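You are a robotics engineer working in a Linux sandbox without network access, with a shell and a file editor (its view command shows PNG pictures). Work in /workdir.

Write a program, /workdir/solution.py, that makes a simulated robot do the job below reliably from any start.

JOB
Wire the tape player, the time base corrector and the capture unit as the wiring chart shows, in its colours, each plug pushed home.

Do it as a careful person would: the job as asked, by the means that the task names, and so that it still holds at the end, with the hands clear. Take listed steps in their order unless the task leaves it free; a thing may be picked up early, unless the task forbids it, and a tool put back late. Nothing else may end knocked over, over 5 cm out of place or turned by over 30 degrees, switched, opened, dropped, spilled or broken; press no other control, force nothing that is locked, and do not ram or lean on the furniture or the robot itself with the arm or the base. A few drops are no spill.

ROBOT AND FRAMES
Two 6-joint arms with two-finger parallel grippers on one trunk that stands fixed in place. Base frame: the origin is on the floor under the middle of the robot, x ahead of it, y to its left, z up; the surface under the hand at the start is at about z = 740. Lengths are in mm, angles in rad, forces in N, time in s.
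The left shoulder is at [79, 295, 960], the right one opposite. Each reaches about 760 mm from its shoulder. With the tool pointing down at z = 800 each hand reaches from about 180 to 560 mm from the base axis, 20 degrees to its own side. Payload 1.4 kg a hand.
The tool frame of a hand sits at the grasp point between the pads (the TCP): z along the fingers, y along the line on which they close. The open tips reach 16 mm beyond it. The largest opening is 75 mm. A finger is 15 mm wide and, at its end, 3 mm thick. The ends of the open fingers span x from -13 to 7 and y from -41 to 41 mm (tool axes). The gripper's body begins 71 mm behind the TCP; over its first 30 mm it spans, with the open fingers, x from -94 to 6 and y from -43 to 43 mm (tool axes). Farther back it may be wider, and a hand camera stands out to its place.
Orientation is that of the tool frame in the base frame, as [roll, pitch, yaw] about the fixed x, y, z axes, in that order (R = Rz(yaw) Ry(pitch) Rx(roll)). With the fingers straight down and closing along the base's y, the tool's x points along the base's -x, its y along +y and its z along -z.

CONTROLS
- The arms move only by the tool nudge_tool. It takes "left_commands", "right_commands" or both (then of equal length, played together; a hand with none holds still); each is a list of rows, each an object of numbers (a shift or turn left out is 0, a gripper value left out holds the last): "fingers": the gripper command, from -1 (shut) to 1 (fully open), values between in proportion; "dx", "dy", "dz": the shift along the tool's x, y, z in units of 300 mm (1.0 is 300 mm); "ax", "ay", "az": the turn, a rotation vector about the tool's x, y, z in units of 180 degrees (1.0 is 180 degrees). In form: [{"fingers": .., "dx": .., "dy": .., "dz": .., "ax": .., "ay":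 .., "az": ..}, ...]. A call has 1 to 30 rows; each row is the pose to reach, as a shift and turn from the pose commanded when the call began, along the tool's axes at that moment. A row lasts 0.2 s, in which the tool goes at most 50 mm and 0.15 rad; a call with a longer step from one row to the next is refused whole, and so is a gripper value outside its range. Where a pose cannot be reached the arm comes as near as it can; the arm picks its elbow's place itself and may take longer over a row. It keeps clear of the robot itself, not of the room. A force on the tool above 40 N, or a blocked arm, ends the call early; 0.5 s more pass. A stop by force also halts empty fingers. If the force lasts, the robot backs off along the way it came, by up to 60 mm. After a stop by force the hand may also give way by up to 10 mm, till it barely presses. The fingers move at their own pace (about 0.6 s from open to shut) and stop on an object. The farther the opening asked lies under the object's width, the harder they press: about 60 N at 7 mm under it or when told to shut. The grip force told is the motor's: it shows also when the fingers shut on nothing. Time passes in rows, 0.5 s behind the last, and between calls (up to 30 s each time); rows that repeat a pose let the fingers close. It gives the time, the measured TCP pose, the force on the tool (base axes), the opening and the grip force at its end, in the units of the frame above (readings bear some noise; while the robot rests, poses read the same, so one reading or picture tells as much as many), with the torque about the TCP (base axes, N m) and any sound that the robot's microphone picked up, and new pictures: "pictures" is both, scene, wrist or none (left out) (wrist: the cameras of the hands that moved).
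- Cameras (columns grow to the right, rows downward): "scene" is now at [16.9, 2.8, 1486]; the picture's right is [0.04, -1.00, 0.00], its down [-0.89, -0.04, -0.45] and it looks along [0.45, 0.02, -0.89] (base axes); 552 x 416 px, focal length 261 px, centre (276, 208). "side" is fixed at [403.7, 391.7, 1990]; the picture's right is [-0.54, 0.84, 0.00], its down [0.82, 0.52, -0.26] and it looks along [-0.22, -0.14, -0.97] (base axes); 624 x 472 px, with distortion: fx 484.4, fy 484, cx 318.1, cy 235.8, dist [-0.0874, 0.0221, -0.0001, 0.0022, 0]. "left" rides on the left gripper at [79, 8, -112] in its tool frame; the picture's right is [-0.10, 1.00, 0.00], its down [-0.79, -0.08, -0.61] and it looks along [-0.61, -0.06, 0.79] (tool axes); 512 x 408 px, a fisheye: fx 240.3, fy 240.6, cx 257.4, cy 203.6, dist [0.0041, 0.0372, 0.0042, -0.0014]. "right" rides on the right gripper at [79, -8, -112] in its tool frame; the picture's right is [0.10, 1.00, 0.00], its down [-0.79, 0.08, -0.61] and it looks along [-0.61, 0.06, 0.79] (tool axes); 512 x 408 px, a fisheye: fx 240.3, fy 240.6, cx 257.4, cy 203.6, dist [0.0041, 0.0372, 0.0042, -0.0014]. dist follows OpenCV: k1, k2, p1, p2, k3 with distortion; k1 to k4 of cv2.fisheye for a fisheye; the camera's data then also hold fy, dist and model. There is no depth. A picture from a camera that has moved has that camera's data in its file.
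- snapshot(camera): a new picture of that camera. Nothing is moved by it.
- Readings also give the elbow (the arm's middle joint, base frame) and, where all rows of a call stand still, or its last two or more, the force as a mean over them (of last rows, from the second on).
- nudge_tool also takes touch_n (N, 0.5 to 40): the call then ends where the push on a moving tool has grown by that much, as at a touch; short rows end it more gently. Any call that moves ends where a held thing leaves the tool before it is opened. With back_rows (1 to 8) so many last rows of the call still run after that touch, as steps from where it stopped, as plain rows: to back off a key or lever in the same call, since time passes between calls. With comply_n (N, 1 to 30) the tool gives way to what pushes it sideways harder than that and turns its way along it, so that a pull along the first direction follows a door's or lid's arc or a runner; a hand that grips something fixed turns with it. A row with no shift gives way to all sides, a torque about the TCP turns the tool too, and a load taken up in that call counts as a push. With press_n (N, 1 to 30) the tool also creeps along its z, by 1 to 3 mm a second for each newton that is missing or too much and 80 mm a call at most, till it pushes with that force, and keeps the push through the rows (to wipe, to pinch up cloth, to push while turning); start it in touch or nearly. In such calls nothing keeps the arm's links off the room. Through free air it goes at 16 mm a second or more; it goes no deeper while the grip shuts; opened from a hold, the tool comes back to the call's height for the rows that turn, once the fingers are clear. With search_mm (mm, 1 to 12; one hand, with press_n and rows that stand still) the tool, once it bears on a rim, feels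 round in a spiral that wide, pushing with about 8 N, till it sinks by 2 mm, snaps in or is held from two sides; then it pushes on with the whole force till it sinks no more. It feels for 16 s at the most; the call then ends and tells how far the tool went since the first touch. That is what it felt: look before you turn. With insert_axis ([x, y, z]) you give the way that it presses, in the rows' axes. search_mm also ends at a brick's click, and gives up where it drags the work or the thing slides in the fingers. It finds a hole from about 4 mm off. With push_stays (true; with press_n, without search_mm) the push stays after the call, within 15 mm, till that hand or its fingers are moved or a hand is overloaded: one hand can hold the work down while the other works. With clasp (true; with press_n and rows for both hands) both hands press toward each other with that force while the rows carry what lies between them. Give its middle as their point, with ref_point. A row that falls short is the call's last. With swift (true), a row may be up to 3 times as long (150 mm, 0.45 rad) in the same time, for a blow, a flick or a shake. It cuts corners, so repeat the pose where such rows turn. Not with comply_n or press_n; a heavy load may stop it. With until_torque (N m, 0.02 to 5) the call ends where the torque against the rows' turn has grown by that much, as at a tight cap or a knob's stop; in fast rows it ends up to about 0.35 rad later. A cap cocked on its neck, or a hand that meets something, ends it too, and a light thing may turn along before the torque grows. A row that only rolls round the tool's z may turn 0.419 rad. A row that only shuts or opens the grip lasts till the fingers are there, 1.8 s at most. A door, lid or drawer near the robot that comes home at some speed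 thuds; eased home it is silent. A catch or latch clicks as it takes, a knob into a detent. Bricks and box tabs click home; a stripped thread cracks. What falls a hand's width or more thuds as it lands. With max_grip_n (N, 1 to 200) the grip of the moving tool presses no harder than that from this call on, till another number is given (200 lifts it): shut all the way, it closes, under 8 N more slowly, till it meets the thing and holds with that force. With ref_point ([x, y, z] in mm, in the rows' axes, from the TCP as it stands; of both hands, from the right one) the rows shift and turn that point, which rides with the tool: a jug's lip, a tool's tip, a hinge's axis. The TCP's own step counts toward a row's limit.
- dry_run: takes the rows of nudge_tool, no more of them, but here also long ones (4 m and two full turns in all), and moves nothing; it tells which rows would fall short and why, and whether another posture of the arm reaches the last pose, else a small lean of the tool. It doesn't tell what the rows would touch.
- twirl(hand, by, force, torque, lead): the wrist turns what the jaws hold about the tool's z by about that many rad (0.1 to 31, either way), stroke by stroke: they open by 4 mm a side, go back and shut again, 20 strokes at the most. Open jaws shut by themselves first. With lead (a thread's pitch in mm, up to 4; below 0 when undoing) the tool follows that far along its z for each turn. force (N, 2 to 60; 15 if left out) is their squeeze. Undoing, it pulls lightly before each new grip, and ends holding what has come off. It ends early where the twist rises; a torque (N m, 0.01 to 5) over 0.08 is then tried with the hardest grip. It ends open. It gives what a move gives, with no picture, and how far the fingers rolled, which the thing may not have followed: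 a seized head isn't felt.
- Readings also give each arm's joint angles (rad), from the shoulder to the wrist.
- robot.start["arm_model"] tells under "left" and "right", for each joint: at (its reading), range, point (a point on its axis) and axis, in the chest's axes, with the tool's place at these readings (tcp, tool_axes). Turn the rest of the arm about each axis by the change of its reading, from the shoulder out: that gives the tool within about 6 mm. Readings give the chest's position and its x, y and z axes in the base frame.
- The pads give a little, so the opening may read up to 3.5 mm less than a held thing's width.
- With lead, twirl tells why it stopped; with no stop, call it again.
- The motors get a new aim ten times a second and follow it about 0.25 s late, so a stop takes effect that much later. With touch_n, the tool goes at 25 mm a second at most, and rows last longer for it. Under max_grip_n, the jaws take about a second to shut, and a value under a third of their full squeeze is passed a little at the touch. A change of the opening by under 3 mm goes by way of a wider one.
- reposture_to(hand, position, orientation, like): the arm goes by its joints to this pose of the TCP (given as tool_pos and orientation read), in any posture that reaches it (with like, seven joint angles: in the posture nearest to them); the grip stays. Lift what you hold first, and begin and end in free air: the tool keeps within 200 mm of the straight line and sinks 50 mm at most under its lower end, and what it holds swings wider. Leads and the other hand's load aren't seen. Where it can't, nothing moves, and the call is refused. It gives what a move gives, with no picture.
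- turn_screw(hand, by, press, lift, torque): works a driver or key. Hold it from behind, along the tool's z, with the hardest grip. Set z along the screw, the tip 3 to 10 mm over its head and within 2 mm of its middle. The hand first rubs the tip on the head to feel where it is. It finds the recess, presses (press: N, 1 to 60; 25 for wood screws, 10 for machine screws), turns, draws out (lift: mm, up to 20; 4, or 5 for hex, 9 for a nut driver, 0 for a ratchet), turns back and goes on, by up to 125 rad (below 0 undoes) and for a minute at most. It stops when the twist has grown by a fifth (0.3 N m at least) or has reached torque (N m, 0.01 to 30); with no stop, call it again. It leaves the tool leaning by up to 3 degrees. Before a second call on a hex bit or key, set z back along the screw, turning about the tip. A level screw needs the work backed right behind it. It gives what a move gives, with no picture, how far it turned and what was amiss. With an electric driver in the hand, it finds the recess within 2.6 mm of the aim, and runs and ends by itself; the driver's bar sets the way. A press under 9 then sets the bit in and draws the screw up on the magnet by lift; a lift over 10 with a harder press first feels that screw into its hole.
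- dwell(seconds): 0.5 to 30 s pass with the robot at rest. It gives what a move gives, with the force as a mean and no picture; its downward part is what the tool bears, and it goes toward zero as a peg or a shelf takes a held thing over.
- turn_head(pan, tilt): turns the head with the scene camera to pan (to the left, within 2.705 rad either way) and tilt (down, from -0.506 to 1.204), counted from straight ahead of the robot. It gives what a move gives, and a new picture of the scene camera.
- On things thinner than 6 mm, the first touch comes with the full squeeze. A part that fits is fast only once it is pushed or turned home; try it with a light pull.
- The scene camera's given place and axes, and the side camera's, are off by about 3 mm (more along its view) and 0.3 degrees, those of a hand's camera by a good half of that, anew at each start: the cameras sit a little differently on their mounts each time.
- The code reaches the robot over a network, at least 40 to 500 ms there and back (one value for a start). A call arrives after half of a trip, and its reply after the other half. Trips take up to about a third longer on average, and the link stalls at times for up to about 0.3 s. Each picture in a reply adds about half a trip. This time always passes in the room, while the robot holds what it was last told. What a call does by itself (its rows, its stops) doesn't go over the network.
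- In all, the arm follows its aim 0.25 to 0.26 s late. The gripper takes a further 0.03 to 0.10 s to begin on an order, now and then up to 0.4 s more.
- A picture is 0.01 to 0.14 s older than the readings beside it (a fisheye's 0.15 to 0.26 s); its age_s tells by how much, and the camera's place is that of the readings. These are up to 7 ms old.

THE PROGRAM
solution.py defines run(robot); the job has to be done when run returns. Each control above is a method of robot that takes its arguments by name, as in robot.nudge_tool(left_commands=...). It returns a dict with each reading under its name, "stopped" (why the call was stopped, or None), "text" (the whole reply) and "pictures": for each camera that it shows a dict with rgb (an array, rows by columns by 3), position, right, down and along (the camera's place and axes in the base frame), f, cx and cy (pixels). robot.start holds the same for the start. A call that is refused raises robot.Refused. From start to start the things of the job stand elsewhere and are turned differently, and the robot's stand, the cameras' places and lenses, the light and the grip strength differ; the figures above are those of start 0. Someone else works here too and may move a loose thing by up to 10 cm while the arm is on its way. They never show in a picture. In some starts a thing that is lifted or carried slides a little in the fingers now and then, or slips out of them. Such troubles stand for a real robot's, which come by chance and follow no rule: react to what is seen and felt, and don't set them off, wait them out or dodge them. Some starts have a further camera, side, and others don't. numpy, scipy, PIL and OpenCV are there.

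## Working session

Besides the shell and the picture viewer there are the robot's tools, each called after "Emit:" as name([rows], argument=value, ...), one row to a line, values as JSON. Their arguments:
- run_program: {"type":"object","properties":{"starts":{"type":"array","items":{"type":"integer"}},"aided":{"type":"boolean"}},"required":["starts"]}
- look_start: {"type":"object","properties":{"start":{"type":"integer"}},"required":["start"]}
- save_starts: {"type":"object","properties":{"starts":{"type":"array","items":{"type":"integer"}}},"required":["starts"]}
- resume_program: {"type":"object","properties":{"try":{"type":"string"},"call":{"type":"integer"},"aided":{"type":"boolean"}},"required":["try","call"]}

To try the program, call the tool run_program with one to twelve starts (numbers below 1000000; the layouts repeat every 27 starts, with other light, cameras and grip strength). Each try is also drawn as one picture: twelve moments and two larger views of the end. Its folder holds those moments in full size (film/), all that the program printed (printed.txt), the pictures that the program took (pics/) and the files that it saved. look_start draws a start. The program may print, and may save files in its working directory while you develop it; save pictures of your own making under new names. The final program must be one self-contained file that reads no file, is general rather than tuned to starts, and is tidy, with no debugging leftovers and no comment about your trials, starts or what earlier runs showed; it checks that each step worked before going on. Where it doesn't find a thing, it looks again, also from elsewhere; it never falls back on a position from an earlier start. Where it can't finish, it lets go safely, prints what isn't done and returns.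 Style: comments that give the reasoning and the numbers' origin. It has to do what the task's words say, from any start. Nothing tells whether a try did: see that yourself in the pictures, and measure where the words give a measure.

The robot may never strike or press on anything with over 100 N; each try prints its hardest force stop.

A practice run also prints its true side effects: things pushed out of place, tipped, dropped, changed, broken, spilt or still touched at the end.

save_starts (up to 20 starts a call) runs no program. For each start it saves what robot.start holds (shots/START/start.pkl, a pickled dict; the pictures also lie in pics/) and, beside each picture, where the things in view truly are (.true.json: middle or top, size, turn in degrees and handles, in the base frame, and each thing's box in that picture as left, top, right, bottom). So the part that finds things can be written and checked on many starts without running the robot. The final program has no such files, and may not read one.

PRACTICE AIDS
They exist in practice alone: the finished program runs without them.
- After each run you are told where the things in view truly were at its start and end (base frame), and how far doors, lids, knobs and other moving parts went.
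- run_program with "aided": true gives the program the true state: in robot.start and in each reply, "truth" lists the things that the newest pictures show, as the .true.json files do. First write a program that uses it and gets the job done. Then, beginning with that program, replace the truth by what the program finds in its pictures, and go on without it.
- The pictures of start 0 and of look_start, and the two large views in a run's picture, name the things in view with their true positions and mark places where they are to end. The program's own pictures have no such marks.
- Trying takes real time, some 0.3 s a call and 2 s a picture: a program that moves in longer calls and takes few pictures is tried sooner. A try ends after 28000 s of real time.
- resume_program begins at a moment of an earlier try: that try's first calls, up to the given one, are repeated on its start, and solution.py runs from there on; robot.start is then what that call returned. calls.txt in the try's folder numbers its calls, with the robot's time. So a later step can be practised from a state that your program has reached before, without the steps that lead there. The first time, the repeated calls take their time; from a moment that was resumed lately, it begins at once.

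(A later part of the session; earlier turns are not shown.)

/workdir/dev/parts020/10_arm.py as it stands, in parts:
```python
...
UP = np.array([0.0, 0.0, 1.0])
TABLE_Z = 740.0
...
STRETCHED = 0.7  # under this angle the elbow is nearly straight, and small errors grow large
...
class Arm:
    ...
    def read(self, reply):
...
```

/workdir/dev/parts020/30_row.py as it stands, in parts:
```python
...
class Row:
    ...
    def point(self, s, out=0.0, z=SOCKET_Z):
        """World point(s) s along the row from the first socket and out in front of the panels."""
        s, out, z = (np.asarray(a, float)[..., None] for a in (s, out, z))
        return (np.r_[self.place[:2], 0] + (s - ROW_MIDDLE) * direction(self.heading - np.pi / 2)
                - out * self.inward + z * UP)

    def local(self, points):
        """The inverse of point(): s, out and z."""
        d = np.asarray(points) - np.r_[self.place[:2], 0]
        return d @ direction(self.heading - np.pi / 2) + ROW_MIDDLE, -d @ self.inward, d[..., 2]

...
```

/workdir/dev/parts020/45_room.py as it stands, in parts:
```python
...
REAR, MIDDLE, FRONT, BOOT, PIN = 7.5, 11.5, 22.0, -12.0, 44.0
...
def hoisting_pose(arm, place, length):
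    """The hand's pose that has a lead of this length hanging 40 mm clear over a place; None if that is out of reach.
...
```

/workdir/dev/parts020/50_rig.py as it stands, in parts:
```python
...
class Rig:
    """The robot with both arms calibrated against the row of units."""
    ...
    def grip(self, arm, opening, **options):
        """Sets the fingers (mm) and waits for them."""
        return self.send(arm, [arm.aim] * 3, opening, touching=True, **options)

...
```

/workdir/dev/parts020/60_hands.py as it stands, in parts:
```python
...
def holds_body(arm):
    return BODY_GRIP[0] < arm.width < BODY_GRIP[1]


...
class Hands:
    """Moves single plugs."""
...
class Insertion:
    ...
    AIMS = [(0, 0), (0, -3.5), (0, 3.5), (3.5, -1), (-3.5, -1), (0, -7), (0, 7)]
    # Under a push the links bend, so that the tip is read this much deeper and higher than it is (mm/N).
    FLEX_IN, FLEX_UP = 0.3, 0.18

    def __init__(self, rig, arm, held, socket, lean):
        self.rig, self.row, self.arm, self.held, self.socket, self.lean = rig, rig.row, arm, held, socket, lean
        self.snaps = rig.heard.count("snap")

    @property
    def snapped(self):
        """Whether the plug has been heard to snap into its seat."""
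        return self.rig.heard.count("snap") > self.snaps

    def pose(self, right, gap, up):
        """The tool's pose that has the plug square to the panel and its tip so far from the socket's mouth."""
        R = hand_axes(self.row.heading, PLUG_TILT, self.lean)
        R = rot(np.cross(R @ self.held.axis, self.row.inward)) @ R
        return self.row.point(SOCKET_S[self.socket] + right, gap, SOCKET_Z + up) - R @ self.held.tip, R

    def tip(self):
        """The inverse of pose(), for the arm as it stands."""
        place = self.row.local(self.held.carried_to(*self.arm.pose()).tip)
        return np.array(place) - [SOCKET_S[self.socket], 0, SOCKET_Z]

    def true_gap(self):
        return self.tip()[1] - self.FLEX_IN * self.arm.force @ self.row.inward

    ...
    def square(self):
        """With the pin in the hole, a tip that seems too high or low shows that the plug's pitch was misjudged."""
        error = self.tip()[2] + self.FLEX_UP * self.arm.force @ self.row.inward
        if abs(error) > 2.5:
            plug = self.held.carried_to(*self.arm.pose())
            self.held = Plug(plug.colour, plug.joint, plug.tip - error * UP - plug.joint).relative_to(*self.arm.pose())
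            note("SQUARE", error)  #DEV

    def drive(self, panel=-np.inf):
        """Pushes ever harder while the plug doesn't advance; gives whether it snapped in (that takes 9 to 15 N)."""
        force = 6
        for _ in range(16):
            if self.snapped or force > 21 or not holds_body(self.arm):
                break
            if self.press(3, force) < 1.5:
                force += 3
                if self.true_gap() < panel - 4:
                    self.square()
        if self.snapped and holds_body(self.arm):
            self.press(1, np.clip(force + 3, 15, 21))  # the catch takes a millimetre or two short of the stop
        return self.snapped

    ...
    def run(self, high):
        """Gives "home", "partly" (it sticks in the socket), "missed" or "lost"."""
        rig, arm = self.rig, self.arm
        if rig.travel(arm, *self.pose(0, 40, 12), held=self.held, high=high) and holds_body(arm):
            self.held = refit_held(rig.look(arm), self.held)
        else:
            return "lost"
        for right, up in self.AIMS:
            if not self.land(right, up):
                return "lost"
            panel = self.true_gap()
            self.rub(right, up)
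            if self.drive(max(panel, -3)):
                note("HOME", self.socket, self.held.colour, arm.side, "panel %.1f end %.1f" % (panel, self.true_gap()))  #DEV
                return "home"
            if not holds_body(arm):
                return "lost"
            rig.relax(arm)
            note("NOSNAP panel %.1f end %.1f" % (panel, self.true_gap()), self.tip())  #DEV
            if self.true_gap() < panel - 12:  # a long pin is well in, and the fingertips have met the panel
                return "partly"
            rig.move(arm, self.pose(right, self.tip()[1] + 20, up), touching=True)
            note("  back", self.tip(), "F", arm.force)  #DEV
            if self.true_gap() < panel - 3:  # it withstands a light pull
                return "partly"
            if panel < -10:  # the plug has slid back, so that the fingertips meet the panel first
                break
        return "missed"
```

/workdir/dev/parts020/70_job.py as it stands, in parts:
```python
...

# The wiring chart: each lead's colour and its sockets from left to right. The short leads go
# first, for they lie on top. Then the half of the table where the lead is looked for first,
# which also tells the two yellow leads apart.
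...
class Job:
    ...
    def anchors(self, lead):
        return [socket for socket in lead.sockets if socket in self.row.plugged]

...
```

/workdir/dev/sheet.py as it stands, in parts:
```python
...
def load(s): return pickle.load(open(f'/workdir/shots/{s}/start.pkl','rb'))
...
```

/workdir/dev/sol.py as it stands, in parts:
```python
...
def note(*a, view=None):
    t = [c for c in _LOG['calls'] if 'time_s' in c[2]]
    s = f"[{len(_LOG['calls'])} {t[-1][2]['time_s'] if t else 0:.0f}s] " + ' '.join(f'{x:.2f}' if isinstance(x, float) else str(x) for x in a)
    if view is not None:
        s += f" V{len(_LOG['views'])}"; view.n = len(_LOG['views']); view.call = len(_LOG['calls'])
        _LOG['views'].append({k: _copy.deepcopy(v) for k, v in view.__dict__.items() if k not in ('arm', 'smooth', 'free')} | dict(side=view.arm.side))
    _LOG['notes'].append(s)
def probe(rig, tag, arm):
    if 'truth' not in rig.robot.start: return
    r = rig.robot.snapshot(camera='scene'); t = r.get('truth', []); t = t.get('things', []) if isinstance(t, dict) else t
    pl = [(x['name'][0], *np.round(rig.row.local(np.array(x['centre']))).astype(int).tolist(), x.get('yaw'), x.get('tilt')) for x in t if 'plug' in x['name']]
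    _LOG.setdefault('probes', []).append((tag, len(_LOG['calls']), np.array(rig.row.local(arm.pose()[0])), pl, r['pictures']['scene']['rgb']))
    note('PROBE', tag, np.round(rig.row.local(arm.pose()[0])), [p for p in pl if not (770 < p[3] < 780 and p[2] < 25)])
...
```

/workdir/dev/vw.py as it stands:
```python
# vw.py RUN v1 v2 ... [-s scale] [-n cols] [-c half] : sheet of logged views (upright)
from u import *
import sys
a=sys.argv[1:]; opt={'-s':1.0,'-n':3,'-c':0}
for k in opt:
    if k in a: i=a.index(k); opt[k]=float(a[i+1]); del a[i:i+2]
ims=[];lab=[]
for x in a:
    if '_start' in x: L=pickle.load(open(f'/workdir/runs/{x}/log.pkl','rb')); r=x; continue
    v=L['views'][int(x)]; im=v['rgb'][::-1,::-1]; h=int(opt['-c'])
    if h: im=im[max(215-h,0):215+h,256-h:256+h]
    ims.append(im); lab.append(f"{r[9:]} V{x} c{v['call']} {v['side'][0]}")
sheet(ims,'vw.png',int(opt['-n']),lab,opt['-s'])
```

```bash
cd /workdir/dev; cat > ie.py <<'E'
import pickle,sys,re
I=pickle.load(open('/workdir/dev/ins.pkl','rb'))
for key in sys.argv[2:]:
    r,c=key.split(':')
    for i in I:
        if i['run']==r and i['call']==int(c):
            print('==',key,i['down']); n=0; o=[]
            for e in i['ev']:
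                f=[float(x) for x in re.findall(r'-?\d+\.?\d*',e)]
                if e.startswith('LAND'):
                    n+=1
                    if n>int(sys.argv[1]): break
                    o.append('\nL(%.0f,%.0f) %.1f,%.1f,%.1f held %.1f,%.1f,%.1f'%tuple(f[1:]))
                elif e.startswith('press'): o.append('p%d %.1f,%.1f,%.1f F%.0f'%(f[-7],*f[-6:-3],-f[-3]))
                elif e.startswith('rub'): o.append('rub %.1f,%.1f,%.1f F%.0f'%(*f[:3],-f[3]))
                elif e.startswith('SQ'): o.append(e)
                elif e.startswith('TEXT'): o.append(e[5:20])
            print(' | '.join(o))
E
python ie.py 3 020_start31:181 020_start31:317 020_start47:231 020_start30:236; grep -h "look" /workdir/runs/020_start31/notes.txt | awk -F'[][ ]' '$2>=165 && $2<=215' | awk '{print $1,$NF}' | tr '\n' ' '; echo; grep -h "look" /workdir/runs/020_start47/notes.txt | awk -F'[][ ]' '$2>=206 && $2<=345' | awk '{print $1,$NF}' | tr '\n' ' ';echo; grep -h "look" /workdir/runs/020_start30/notes.txt | awk -F'[][ ]' '$2>=206 && $2<=345' | awk '{print $1,$NF}' | tr '\n' ' '
```

```text
== 020_start31:181 [2.07, 2.02, -0.07]

L(0,0) -2.2,-2.3,0.8 held 9.0,2.1,6.5 | p2 -2.2,-3.6,1.5 F7 | rub -1.4,-6.4,1.5 F3 | p6 -1.4,-7.0,0.3 F7 | p9 -0.7,-9.2,0.5 F12 | p9 0.2,-10.2,0.8 F14 | p12 0.5,-11.5,1.4 F16 | p15 0.8,-12.7,1.7 F20 | stopped in row  | p18 -0.1,-9.4,-0.0 F4 | stopped in row  | p21 -0.0,-9.7,0.3 F3 | 
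L(0,-4) 2.1,-2.8,-3.2 held 8.3,1.8,6.1 | p2 4.0,-4.4,-2.2 F2 | rub 1.9,-6.0,-2.8 F4 | p6 1.7,-5.6,-3.7 F10 | p9 2.4,-6.7,-3.3 F14 | p12 2.8,-7.8,-2.8 F18 | p15 2.8,-8.4,-2.4 F21 | stopped in row  | p18 1.8,-4.9,-4.2 F-0 | stopped in row  | p21 2.1,-4.6,-4.3 F-0 | 
L(0,4) 0.7,-2.8,3.5 held 8.1,1.6,6.0 | p2 1.1,-4.2,4.5 F5 | rub 1.1,-7.5,3.7 F3 | p6 1.0,-8.2,2.2 F9 | p9 1.7,-10.3,2.2 F12 | p9 1.7,-10.6,2.2 F14 | p12 1.8,-11.7,3.1 F15 | p15 1.9,-12.6,3.4 F18 | stopped in row  | p18 1.0,-9.8,1.8 F4 | stopped in row  | p21 1.2,-10.5,2.1 F5
== 020_start31:317 [-0.16, 0.92, -2.04]

L(0,0) -0.3,-1.1,1.1 held 6.3,1.6,4.1 | p2 0.5,-2.1,2.6 F-0 | rub -2.8,-4.3,4.0 F2 | p6 0.5,-5.1,2.5 F9 | p9 1.0,-7.7,2.9 F12 | p9 1.0,-7.9,2.9 F13 | p12 1.2,-9.3,3.5 F17 | p15 1.5,-10.5,3.9 F22 | stopped in row  | p18 3.3,-7.8,2.2 F3 | stopped in row  | p21 3.3,-8.4,2.5 F2
== 020_start47:231 [0.81, -1.05, -2.41]

L(0,0) -0.2,5.4,-5.1 held 1.1,2.0,1.3 | p2 0.9,5.0,-4.7 F1 | rub -2.6,4.0,0.3 F4 | p6 -3.0,3.8,-0.2 F11 | p9 -2.8,2.7,0.9 F16 | p12 -2.9,2.1,1.0 F18 | stopped in row  | p15 -2.4,5.3,-1.5 F-0 | stopped in row  | p18 -2.4,5.1,-1.3 F-0 | stopped in row  | p21 -2.6,5.0,-1.0 F0 | 
L(0,-4) 1.3,5.1,-8.7 held 1.2,1.8,1.3 | p2 2.2,5.0,-8.1 F2 | rub -1.7,3.9,-1.7 F3 | p6 -1.8,3.4,-1.6 F9 | p9 -1.2,2.8,-1.2 F14 | p12 -0.7,1.7,-0.3 F15 | stopped in row  | p15 -0.6,5.1,-3.1 F1 | stopped in row  | p18 0.3,4.9,-3.2 F-0 | stopped in row  | p21 -0.2,4.2,-2.4 F0 | 
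L(0,4) 4.3,5.2,-1.0 held 1.0,0.9,1.2 | p2 4.5,4.7,-0.3 F2 | rub 1.5,3.6,6.2 F4 | p6 1.0,3.0,6.3 F10 | p9 1.4,1.8,7.2 F12 | stopped in row  | p12 1.4,4.7,5.3 F1 | stopped in row  | p15 1.5,4.6,4.9 F0 | stopped in row  | p18 1.4,4.8,4.7 F-0 | stopped in row  | p21 1.1,4.7,5.3 F1
== 020_start30:236 [2.01, 1.08, -1.16]

L(0,0) -0.1,2.3,0.8 held 8.2,0.2,4.9 | p2 -0.5,2.2,1.5 F3 | stopped in row  | rub 1.0,3.4,-3.0 F0 | p6 3.4,0.4,-3.1 F8 | p6 3.6,-0.1,-3.2 F9 | p9 4.8,-1.7,-2.7 F12 | p9 5.5,-3.0,-2.2 F12 | p12 6.5,-4.4,-2.3 F15 | p15 7.7,-6.0,-2.0 F20 | p15 7.7,-6.3,-1.8 F19 | stopped in row  | p18 5.8,-1.8,-3.7 F0 | SQUARE -3.76 | stopped in row  | p21 3.3,0.5,-0.3 F1 | 
L(0,-4) -1.1,2.0,-5.4 held 7.7,0.3,4.5 | p2 -1.6,1.5,-4.8 F1 | stopped in row  | rub 0.7,2.4,-9.7 F0 | p6 3.5,-0.8,-9.8 F9 | p6 4.2,-1.9,-9.6 F10 | p9 5.0,-3.2,-9.4 F14 | p12 5.8,-4.7,-9.3 F15 | p15 6.8,-6.2,-9.4 F17 | stopped in row  | p18 4.8,-2.8,-10.3 F-0 | SQUARE -10.32 | stopped in row  | p21 3.9,-2.3,2.2 F1 | 
L(0,4) 0.5,-0.4,3.6 held 6.6,1.3,3.8 | p2 1.0,-1.4,3.2 F-2 | stopped in row  | rub 2.7,0.1,0.8 F1 | p6 5.3,-3.5,0.3 F7 | p6 5.9,-4.4,0.2 F10 | p9 6.9,-5.8,0.1 F15 | p12 7.7,-7.6,0.7 F16 | p12 7.8,-7.7,0.7 F18 | p15 8.8,-8.9,0.9 F19 | stopped in row  | p18 7.3,-5.5,0.9 F2 | stopped in row  | p21 7.7,-6.6,1.1 F2
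[172 V28 [175 V29 [177 V30 [180 V31 [194 V32 [198 V33 [211 V34 [214 V35 
[206 V36 [209 V37 [215 V38 [222 V39 [226 V40 [228 V41 [230 V42 [243 V43 [245 V44 [258 V45 [260 V46 [273 V47 [275 V48 [288 V49 [290 V50 [303 V51 [305 V52 [318 V53 [321 V54 [340 V55 [343 V56 
[210 V37 [220 V38 [229 V39 [231 V40 [235 V41 [251 V42 [255 V43 [269 V44 [274 V45 [289 V46 [296 V47 [311 V48 [314 V49 [329 V50 [331 V51 
```

```bash
cd /workdir/dev; python vw.py 020_start31 30 31 020_start47 41 42 020_start30 40 41 -c 120 -s 2.1 -n 3; python vw.py 020_start27 3 4 6 7 -n 2 >/dev/null; cp v/vw.png v/vw2.png; python vw.py 020_start31 30 31 020_start47 41 42 020_start30 40 41 -c 120 -s 2.1 -n 3
```

```text
(no output)
```

View /workdir/dev/v/vw.png

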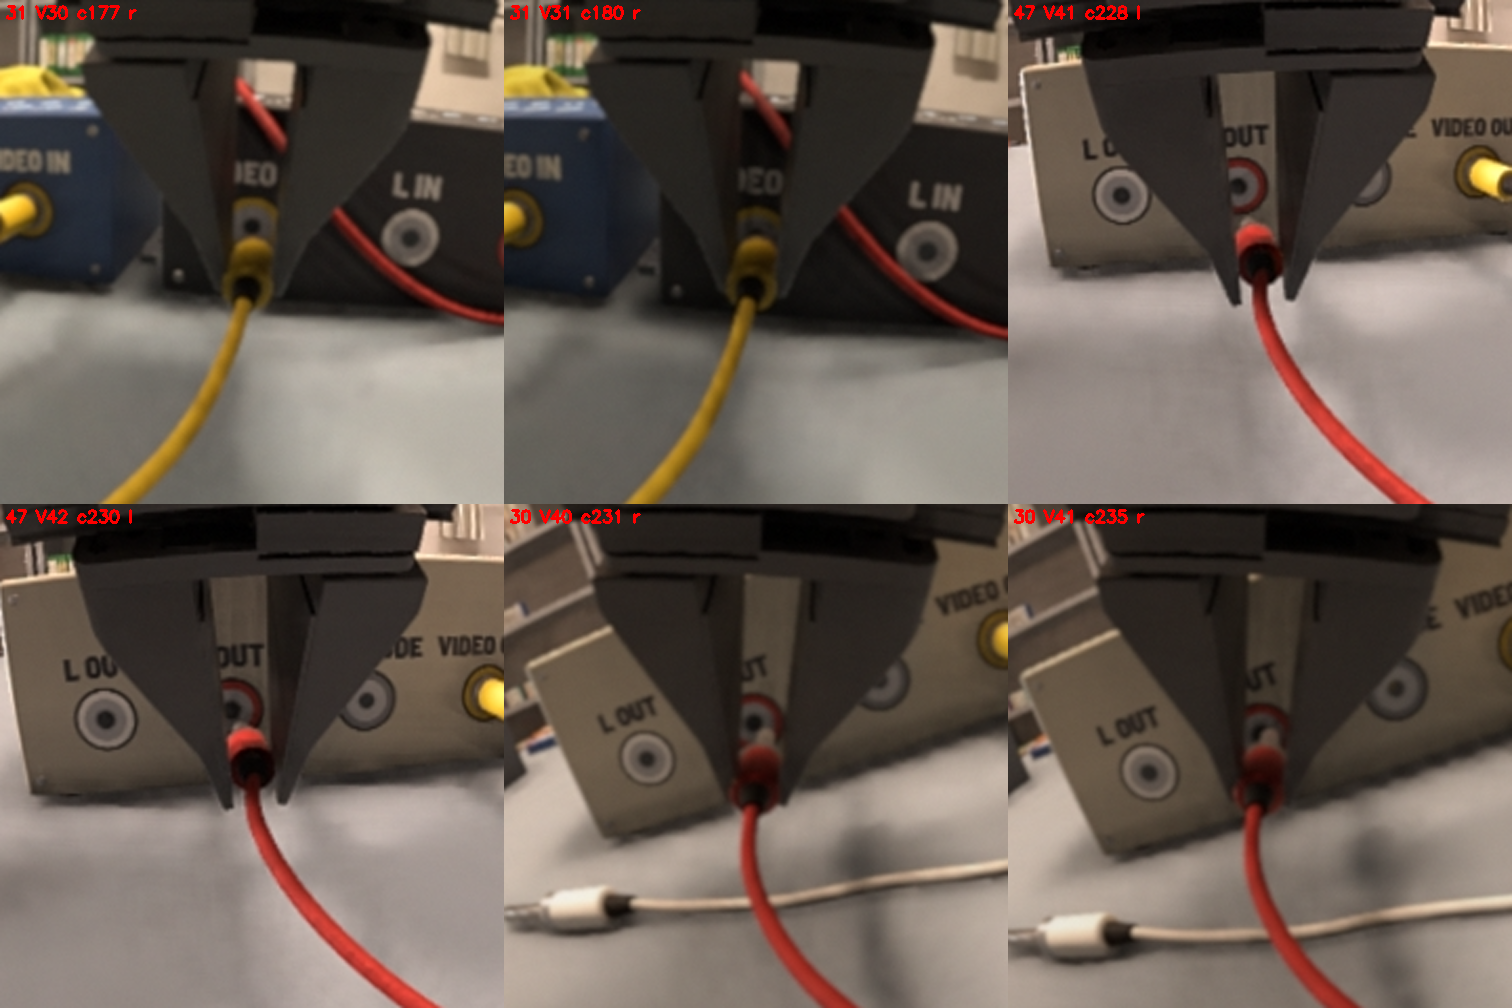

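```bash
cd /workdir/dev; python - <<'E'
import pickle,numpy as np,re
I=pickle.load(open('/workdir/dev/ins.pkl','rb'))
for i in I:
    s=''
    for e in i['ev']:
        if e.startswith('LAND'): s+=' L'
        if e.startswith('SQUARE'): s+=' %.0f'%float(e.split()[1])
        if e.startswith('press') and s[-1]!='L': s+='.'
    if re.search(r'\d',s): print(i['run'][1:].replace('_start',':'),i['call'],i['socket'],'el%.2f'%i['q'][2],s[:70],i['out'],end=' ;  ')
print()
# force at snap
import collections
for name,ks in (('jack',(0,1,7,8)),('rca',(3,4,5,6))):
    c=collections.Counter()
    for i in I:
        if i['socket'] in ks and i['out']=='home':
            k=[n for n,e in enumerate(i['ev']) if 'snap' in e]
            nxt=[e for e in i['ev'][k[0]:] if e.startswith(('press','rub'))][0]
            c[nxt.split(' tip')[0]]+=1
    print(name,dict(c))
E
python ie.py 1 020_start27:479 020_start36:473 019_start38:181 019_start43:405
```

```text
18:13 244 1 el2.27  L -3... home ;  18:23 535 0 el2.61  L 6....... home ;  18:7 266 8 el2.32  L 3.......... home ;  18:7 347 7 el2.26  L 3...... home ;  18:7 385 0 el2.22  L 3....... home ;  19:28 438 0 el2.07  L 3........ home ;  19:32 349 1 el2.65  L 4....... home ;  19:32 457 8 el1.21  L L L 5.... 3.. partly ;  19:35 245 1 el1.25  L -4... L home ;  19:35 305 8 el2.52  L 3......... home ;  19:35 426 0 el1.26  L -6. L -8... 5. lost ;  19:38 181 1 el1.35  L 4....... partly ;  19:38 364 0 el2.30  L 3.... home ;  19:41 48 5 el1.25  L -3. home ;  19:41 346 0 el1.10  L 3.. -3.... 5... partly ;  19:42 34 5 el1.27  L -3..... home ;  19:43 136 4 el1.48  L -3. home ;  19:43 242 1 el1.96  L -3....... home ;  19:44 261 8 el2.54  L 5..... home ;  19:44 426 7 el2.57  L 3...... home ;  19:45 38 5 el1.24  L -4. home ;  19:46 110 4 el1.46  L -3.....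 home ;  19:52 35 5 el1.50  L -4. home ;  19:52 104 4 el1.75  L -4. home ;  19:52 336 0 el2.52  L 3.. home ;  20:27 110 3 el1.14  L -4..... -3. -4. L -9... L 13.. 15. -4.... partly ;  20:27 352 1 el2.62  L 5......... home ;  20:27 442 7 el1.27  L 3.. home ;  20:27 479 0 el2.63  L 3...... partly ;  20:29 135 4 el1.33  L -3.. home ;  20:30 41 5 el1.22  L -3...... home ;  20:30 236 1 el1.39  L -4. L -10. L L L L 6.. L 10...... home ;  20:31 44 5 el1.07  L L -3..... home ;  20:31 143 4 el1.36  L -3...... home ;  20:31 429 1 el2.09  L 4..... 3... home ;  20:33 82 5 el1.34  L 5.. home ;  20:33 166 4 el1.27  L L -4........ home ;  20:36 231 6 el1.10  L 6.... L -4..... home ;  20:36 546 0 el2.10  L L L 5.......... home ;  20:47 35 5 el1.60  L -3..... home ;  20:47 114 4 el1.33  L -3.. home ;  20:47 231 1 el2.37  L L L L L L L 17... 3..... home ;  20:47 452 0 el2.37  L 3... home ;  20:51 117 4 el1.33  L -3...... home ;  20:51 238 1 el2.08  L 3... home ;  20:64 36 5 el1.63  L -3.. home ;  20:64 113 4 el1.33  L -3...... home ;  20:64 363 0 el2.40  L 3... home ;  
jack {'press (15,)': 36, 'press (18,)': 44, 'press (12,)': 21, 'press (21,)': 3, 'press (9,)': 1}
rca {'press (12,)': 41, 'press (15,)': 61, 'press (18,)': 10, 'press (21,)': 1}
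== 020_start27:479 [-0.08, -1.81, -2.7]

L(0,0) 0.1,-0.6,-0.7 held 4.8,-0.3,5.1 | p2 -0.2,-1.1,-0.3 F4 | rub -2.1,-9.3,5.4 F-0 | p6 -1.9,-10.8,4.0 F6 | SQUARE 2.92 | stopped in row  | p9 -2.4,-11.2,-0.2 F-0 | stopped in row  | p12 -2.3,-17.1,0.4 F1 | stopped in row  | p12 -2.2,-17.5,0.3 F2 | stopped in row  | p15 -2.2,-18.7,0.6 F2 | stopped in row  | p18 -2.1,-19.0,0.9 F0 | stopped in row  | p21 -1.9,-19.9,1.5 F0
== 020_start36:473 [-0.76, -0.06, -0.6]

L(0,0) 0.9,-3.6,2.0 held 3.7,1.3,3.0 | p2 -1.4,-8.2,6.5 F3 | p2 -1.7,-8.4,7.6 F4 | rub -4.3,-15.1,4.5 F2 | p6 -1.2,-19.4,2.7 F6 | p6 0.3,-21.3,2.3 F9 | p6 0.4,-21.6,2.0 F9 | p9 0.7,-25.9,2.8 F11 | p9 0.9,-28.1,2.8 F15 | p9 1.1,-28.1,2.7 F15 | p12 1.4,-28.9,2.9 F16 | p15 1.7,-30.5,4.1 F19 | p15 2.1,-30.5,3.9 F21 | stopped in row  | p18 2.6,-27.7,1.3 F2 | stopped in row  | p21 2.6,-28.4,1.8 F2
== 019_start38:181 [-0.44, 1.89, -0.35]

L(0,0) -4.8,0.3,2.9 held 5.1,0.9,6.8 | p2 -5.8,-1.2,6.0 F3 | rub -3.7,-13.4,8.1 F0 | p6 -1.3,-15.9,5.7 F8 | p6 -1.2,-16.4,5.4 F6 | SQUARE 4.23 | p9 1.6,-25.5,2.3 F9 | p9 2.7,-27.2,2.1 F13 | p9 2.8,-27.4,1.8 F14 | p12 3.5,-28.6,2.0 F18 | p15 4.5,-30.0,2.4 F20 | stopped in row  | p18 0.3,-23.9,0.5 F4 | stopped in row  | p21 1.1,-24.6,0.8 F4
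== 019_start43:405 [0.98, 1.78, -0.29]

L(0,0) -1.6,-3.4,1.0 held 6.8,-0.5,6.1 | p2 -0.7,-5.2,1.8 F4 | rub -1.6,-12.7,2.7 F0 | p6 0.3,-15.9,2.0 F7 | p6 1.3,-17.8,1.8 F10 | p6 1.5,-20.3,1.7 F8 | p6 1.6,-21.9,1.6 F8 | p6 1.9,-22.6,1.5 F11 | p9 1.4,-23.7,2.0 F14 | p12 1.9,-24.8,2.4 F16 | p15 1.5,-26.8,3.0 F20 | p15 1.6,-27.1,3.0 F20 | stopped in row  | p18 1.9,-23.4,1.3 F3 | stopped in row  | p21 2.0,-23.4,1.1 F2
```

View /workdir/dev/v/vw2.png

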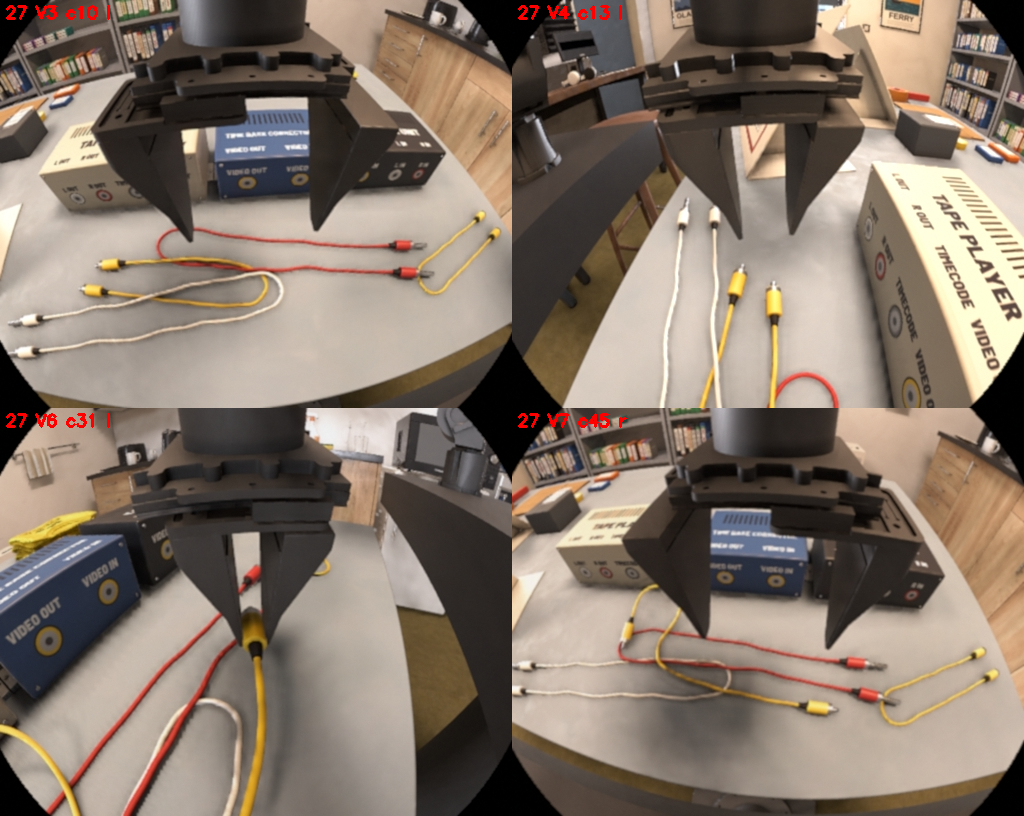

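```bash
cd /workdir/dev; python - <<'E'
def sub(f,a,b,n=1):
    p='parts/'+f; s=open(p).read(); assert s.count(a)==n,(f,a,s.count(a)); open(p,'w').write(s.replace(a,b))
sub('60_hands.py','''    def pose(self, right, gap, up):''','''    @property
    def astray(self):
        """Whether the tip has left the socket's ring, or the arm is too far stretched to be steered."""
        right, _, up = self.tip()
        return abs(right) > 14 or abs(up) > 25 or self.arm.q[2] < STRETCHED

    def pose(self, right, gap, up):''')
sub('60_hands.py','''        """With the pin in the hole, a tip that seems too high or low shows that the plug's pitch was misjudged."""
        error = self.tip()[2] + self.FLEX_UP * self.arm.force @ self.row.inward
        if abs(error) > 2.5:''','''        """With the pin in the hole, a tip that seems too high or low shows that the plug's pitch was misjudged.

        That jams a long pin; a short one goes in all the same.
        """
        error = self.tip()[2] + self.FLEX_UP * self.arm.force @ self.row.inward
        if abs(error) > 2.5 and self.held.length > PIN:''')
sub('60_hands.py','''(that takes 9 to 15 N)''','''(that takes 12 to 18 N)''')
sub('60_hands.py','''if self.snapped or force > 21 or not holds_body(self.arm):''','''if self.snapped or force > 21 or self.astray or not holds_body(self.arm):''')
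sub('60_hands.py','''            panel = self.true_gap()
            self.rub''','''            if self.astray:
                break
            panel = self.true_gap()
            self.rub''')
sub('60_hands.py','''            if panel < -10:  # the plug has slid back, so that the fingertips meet the panel first''','''            if self.astray or panel < -10:  # so far back in the fingers, the plug lets them meet the panel first''')
sub('70_job.py','''The short leads go
# first, for they lie on top. Then''','''The short leads go
# first, for the long ones will lie across them. Then''')
E
cat > xfault.py <<'E'

_deliver, _choose, _hoist, _init, _travel = Job.deliver, Job.choose, Hands.hoist, Job.__init__, Rig.travel
_F = {}
def _i(self, robot):
    _init(self, robot)
    rng = np.random.default_rng(int(abs(sum(robot.start['left_tool_pos'])) * 10))
    a, b = rng.permutation(4)[:2]
    _F.update(dangle=self.leads[a], force=self.leads[a], drop=self.leads[b], when=str(rng.choice(['rise', 'top', 'carry', 'second'])), armed=None)
    note('FAULTS dangle', a, 'drop', b, _F['when'])
def _slip(rig, arm):
    note('FAULT drop', arm.pose()[0]); rig.grip(arm, 40); rig.grip(arm, 0); _F['armed'] = None; probe(rig, 'DROPPED', arm)
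def _d(self, lead, grasp, held, spot, socket, landing):
    if lead is _F['dangle'] and landing is not None:
        _F['dangle'] = None
        far = self.row.point(self.row.local(landing)[0], 275, TABLE_Z)
        if hoisting_pose(grasp.arm, far, lead.length):
            landing = far; note('FAULT dangle')
    if lead is _F['drop'] and (_F['when'] == 'second') == bool(self.anchors(lead)):
        _F['drop'] = None; _F['armed'] = _F['when']
    _deliver(self, lead, grasp, held, spot, socket, landing)
    _F['armed'] = None
def _h(self, arm, held, top, axes):
    if _F['armed'] == 'rise':
        p, R = arm.pose(); self.rig.move(arm, (np.r_[p[:2], 980], R)); _slip(self.rig, arm)
    if _F['armed'] == 'top':
        p, R = arm.pose(); self.rig.move(arm, (np.r_[p[:2], 980], R), (top + 55 * (axes @ held.axis) * [1, 1, 0], axes)); _slip(self.rig, arm)
        self.rig.move(arm, (top - 75 * UP, axes)); return
    _hoist(self, arm, held, top, axes)
def _t(self, arm, p, R, fingers=None, held=None, high=False):
    if held is not None and _F['armed'] in ('carry', 'second'):
        mid = p + 0.3 * (arm.pose()[0] - p); mid[2] = max(mid[2], 950 if high else 820)
        _travel(self, arm, mid, R, held=held, high=high); _slip(self, arm)
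    return _travel(self, arm, p, R, fingers, held, high)
def _c(self, lead):
    move = _choose(self, lead)
    if lead is _F['force'] and self.anchors(lead):
        _F['force'] = None; note('FAULT forced' if move else 'FAULT real'); probe(self.rig, 'BEFORE', self.rig.arms['left']); return None
    return move
Job.deliver, Job.choose, Hands.hoist, Job.__init__, Rig.travel = _d, _c, _h, _i, _t
E
python build.py xfault.py && python -c "
import sys; sys.path.insert(0,'/workdir'); import solution"; sed -i 's/"PLAN\\|FAILED/"FAULT\\|PLAN\\|FAILED/' t.sh; head -3 t.sh | tail -1 | cut -c1-80
```

```text
grep -h "FAULT\|PLAN\|FAILED\|OUTCOME\|NOSNAP\|PUSHED\|HAUL\|heard: [tp]\|passed
```

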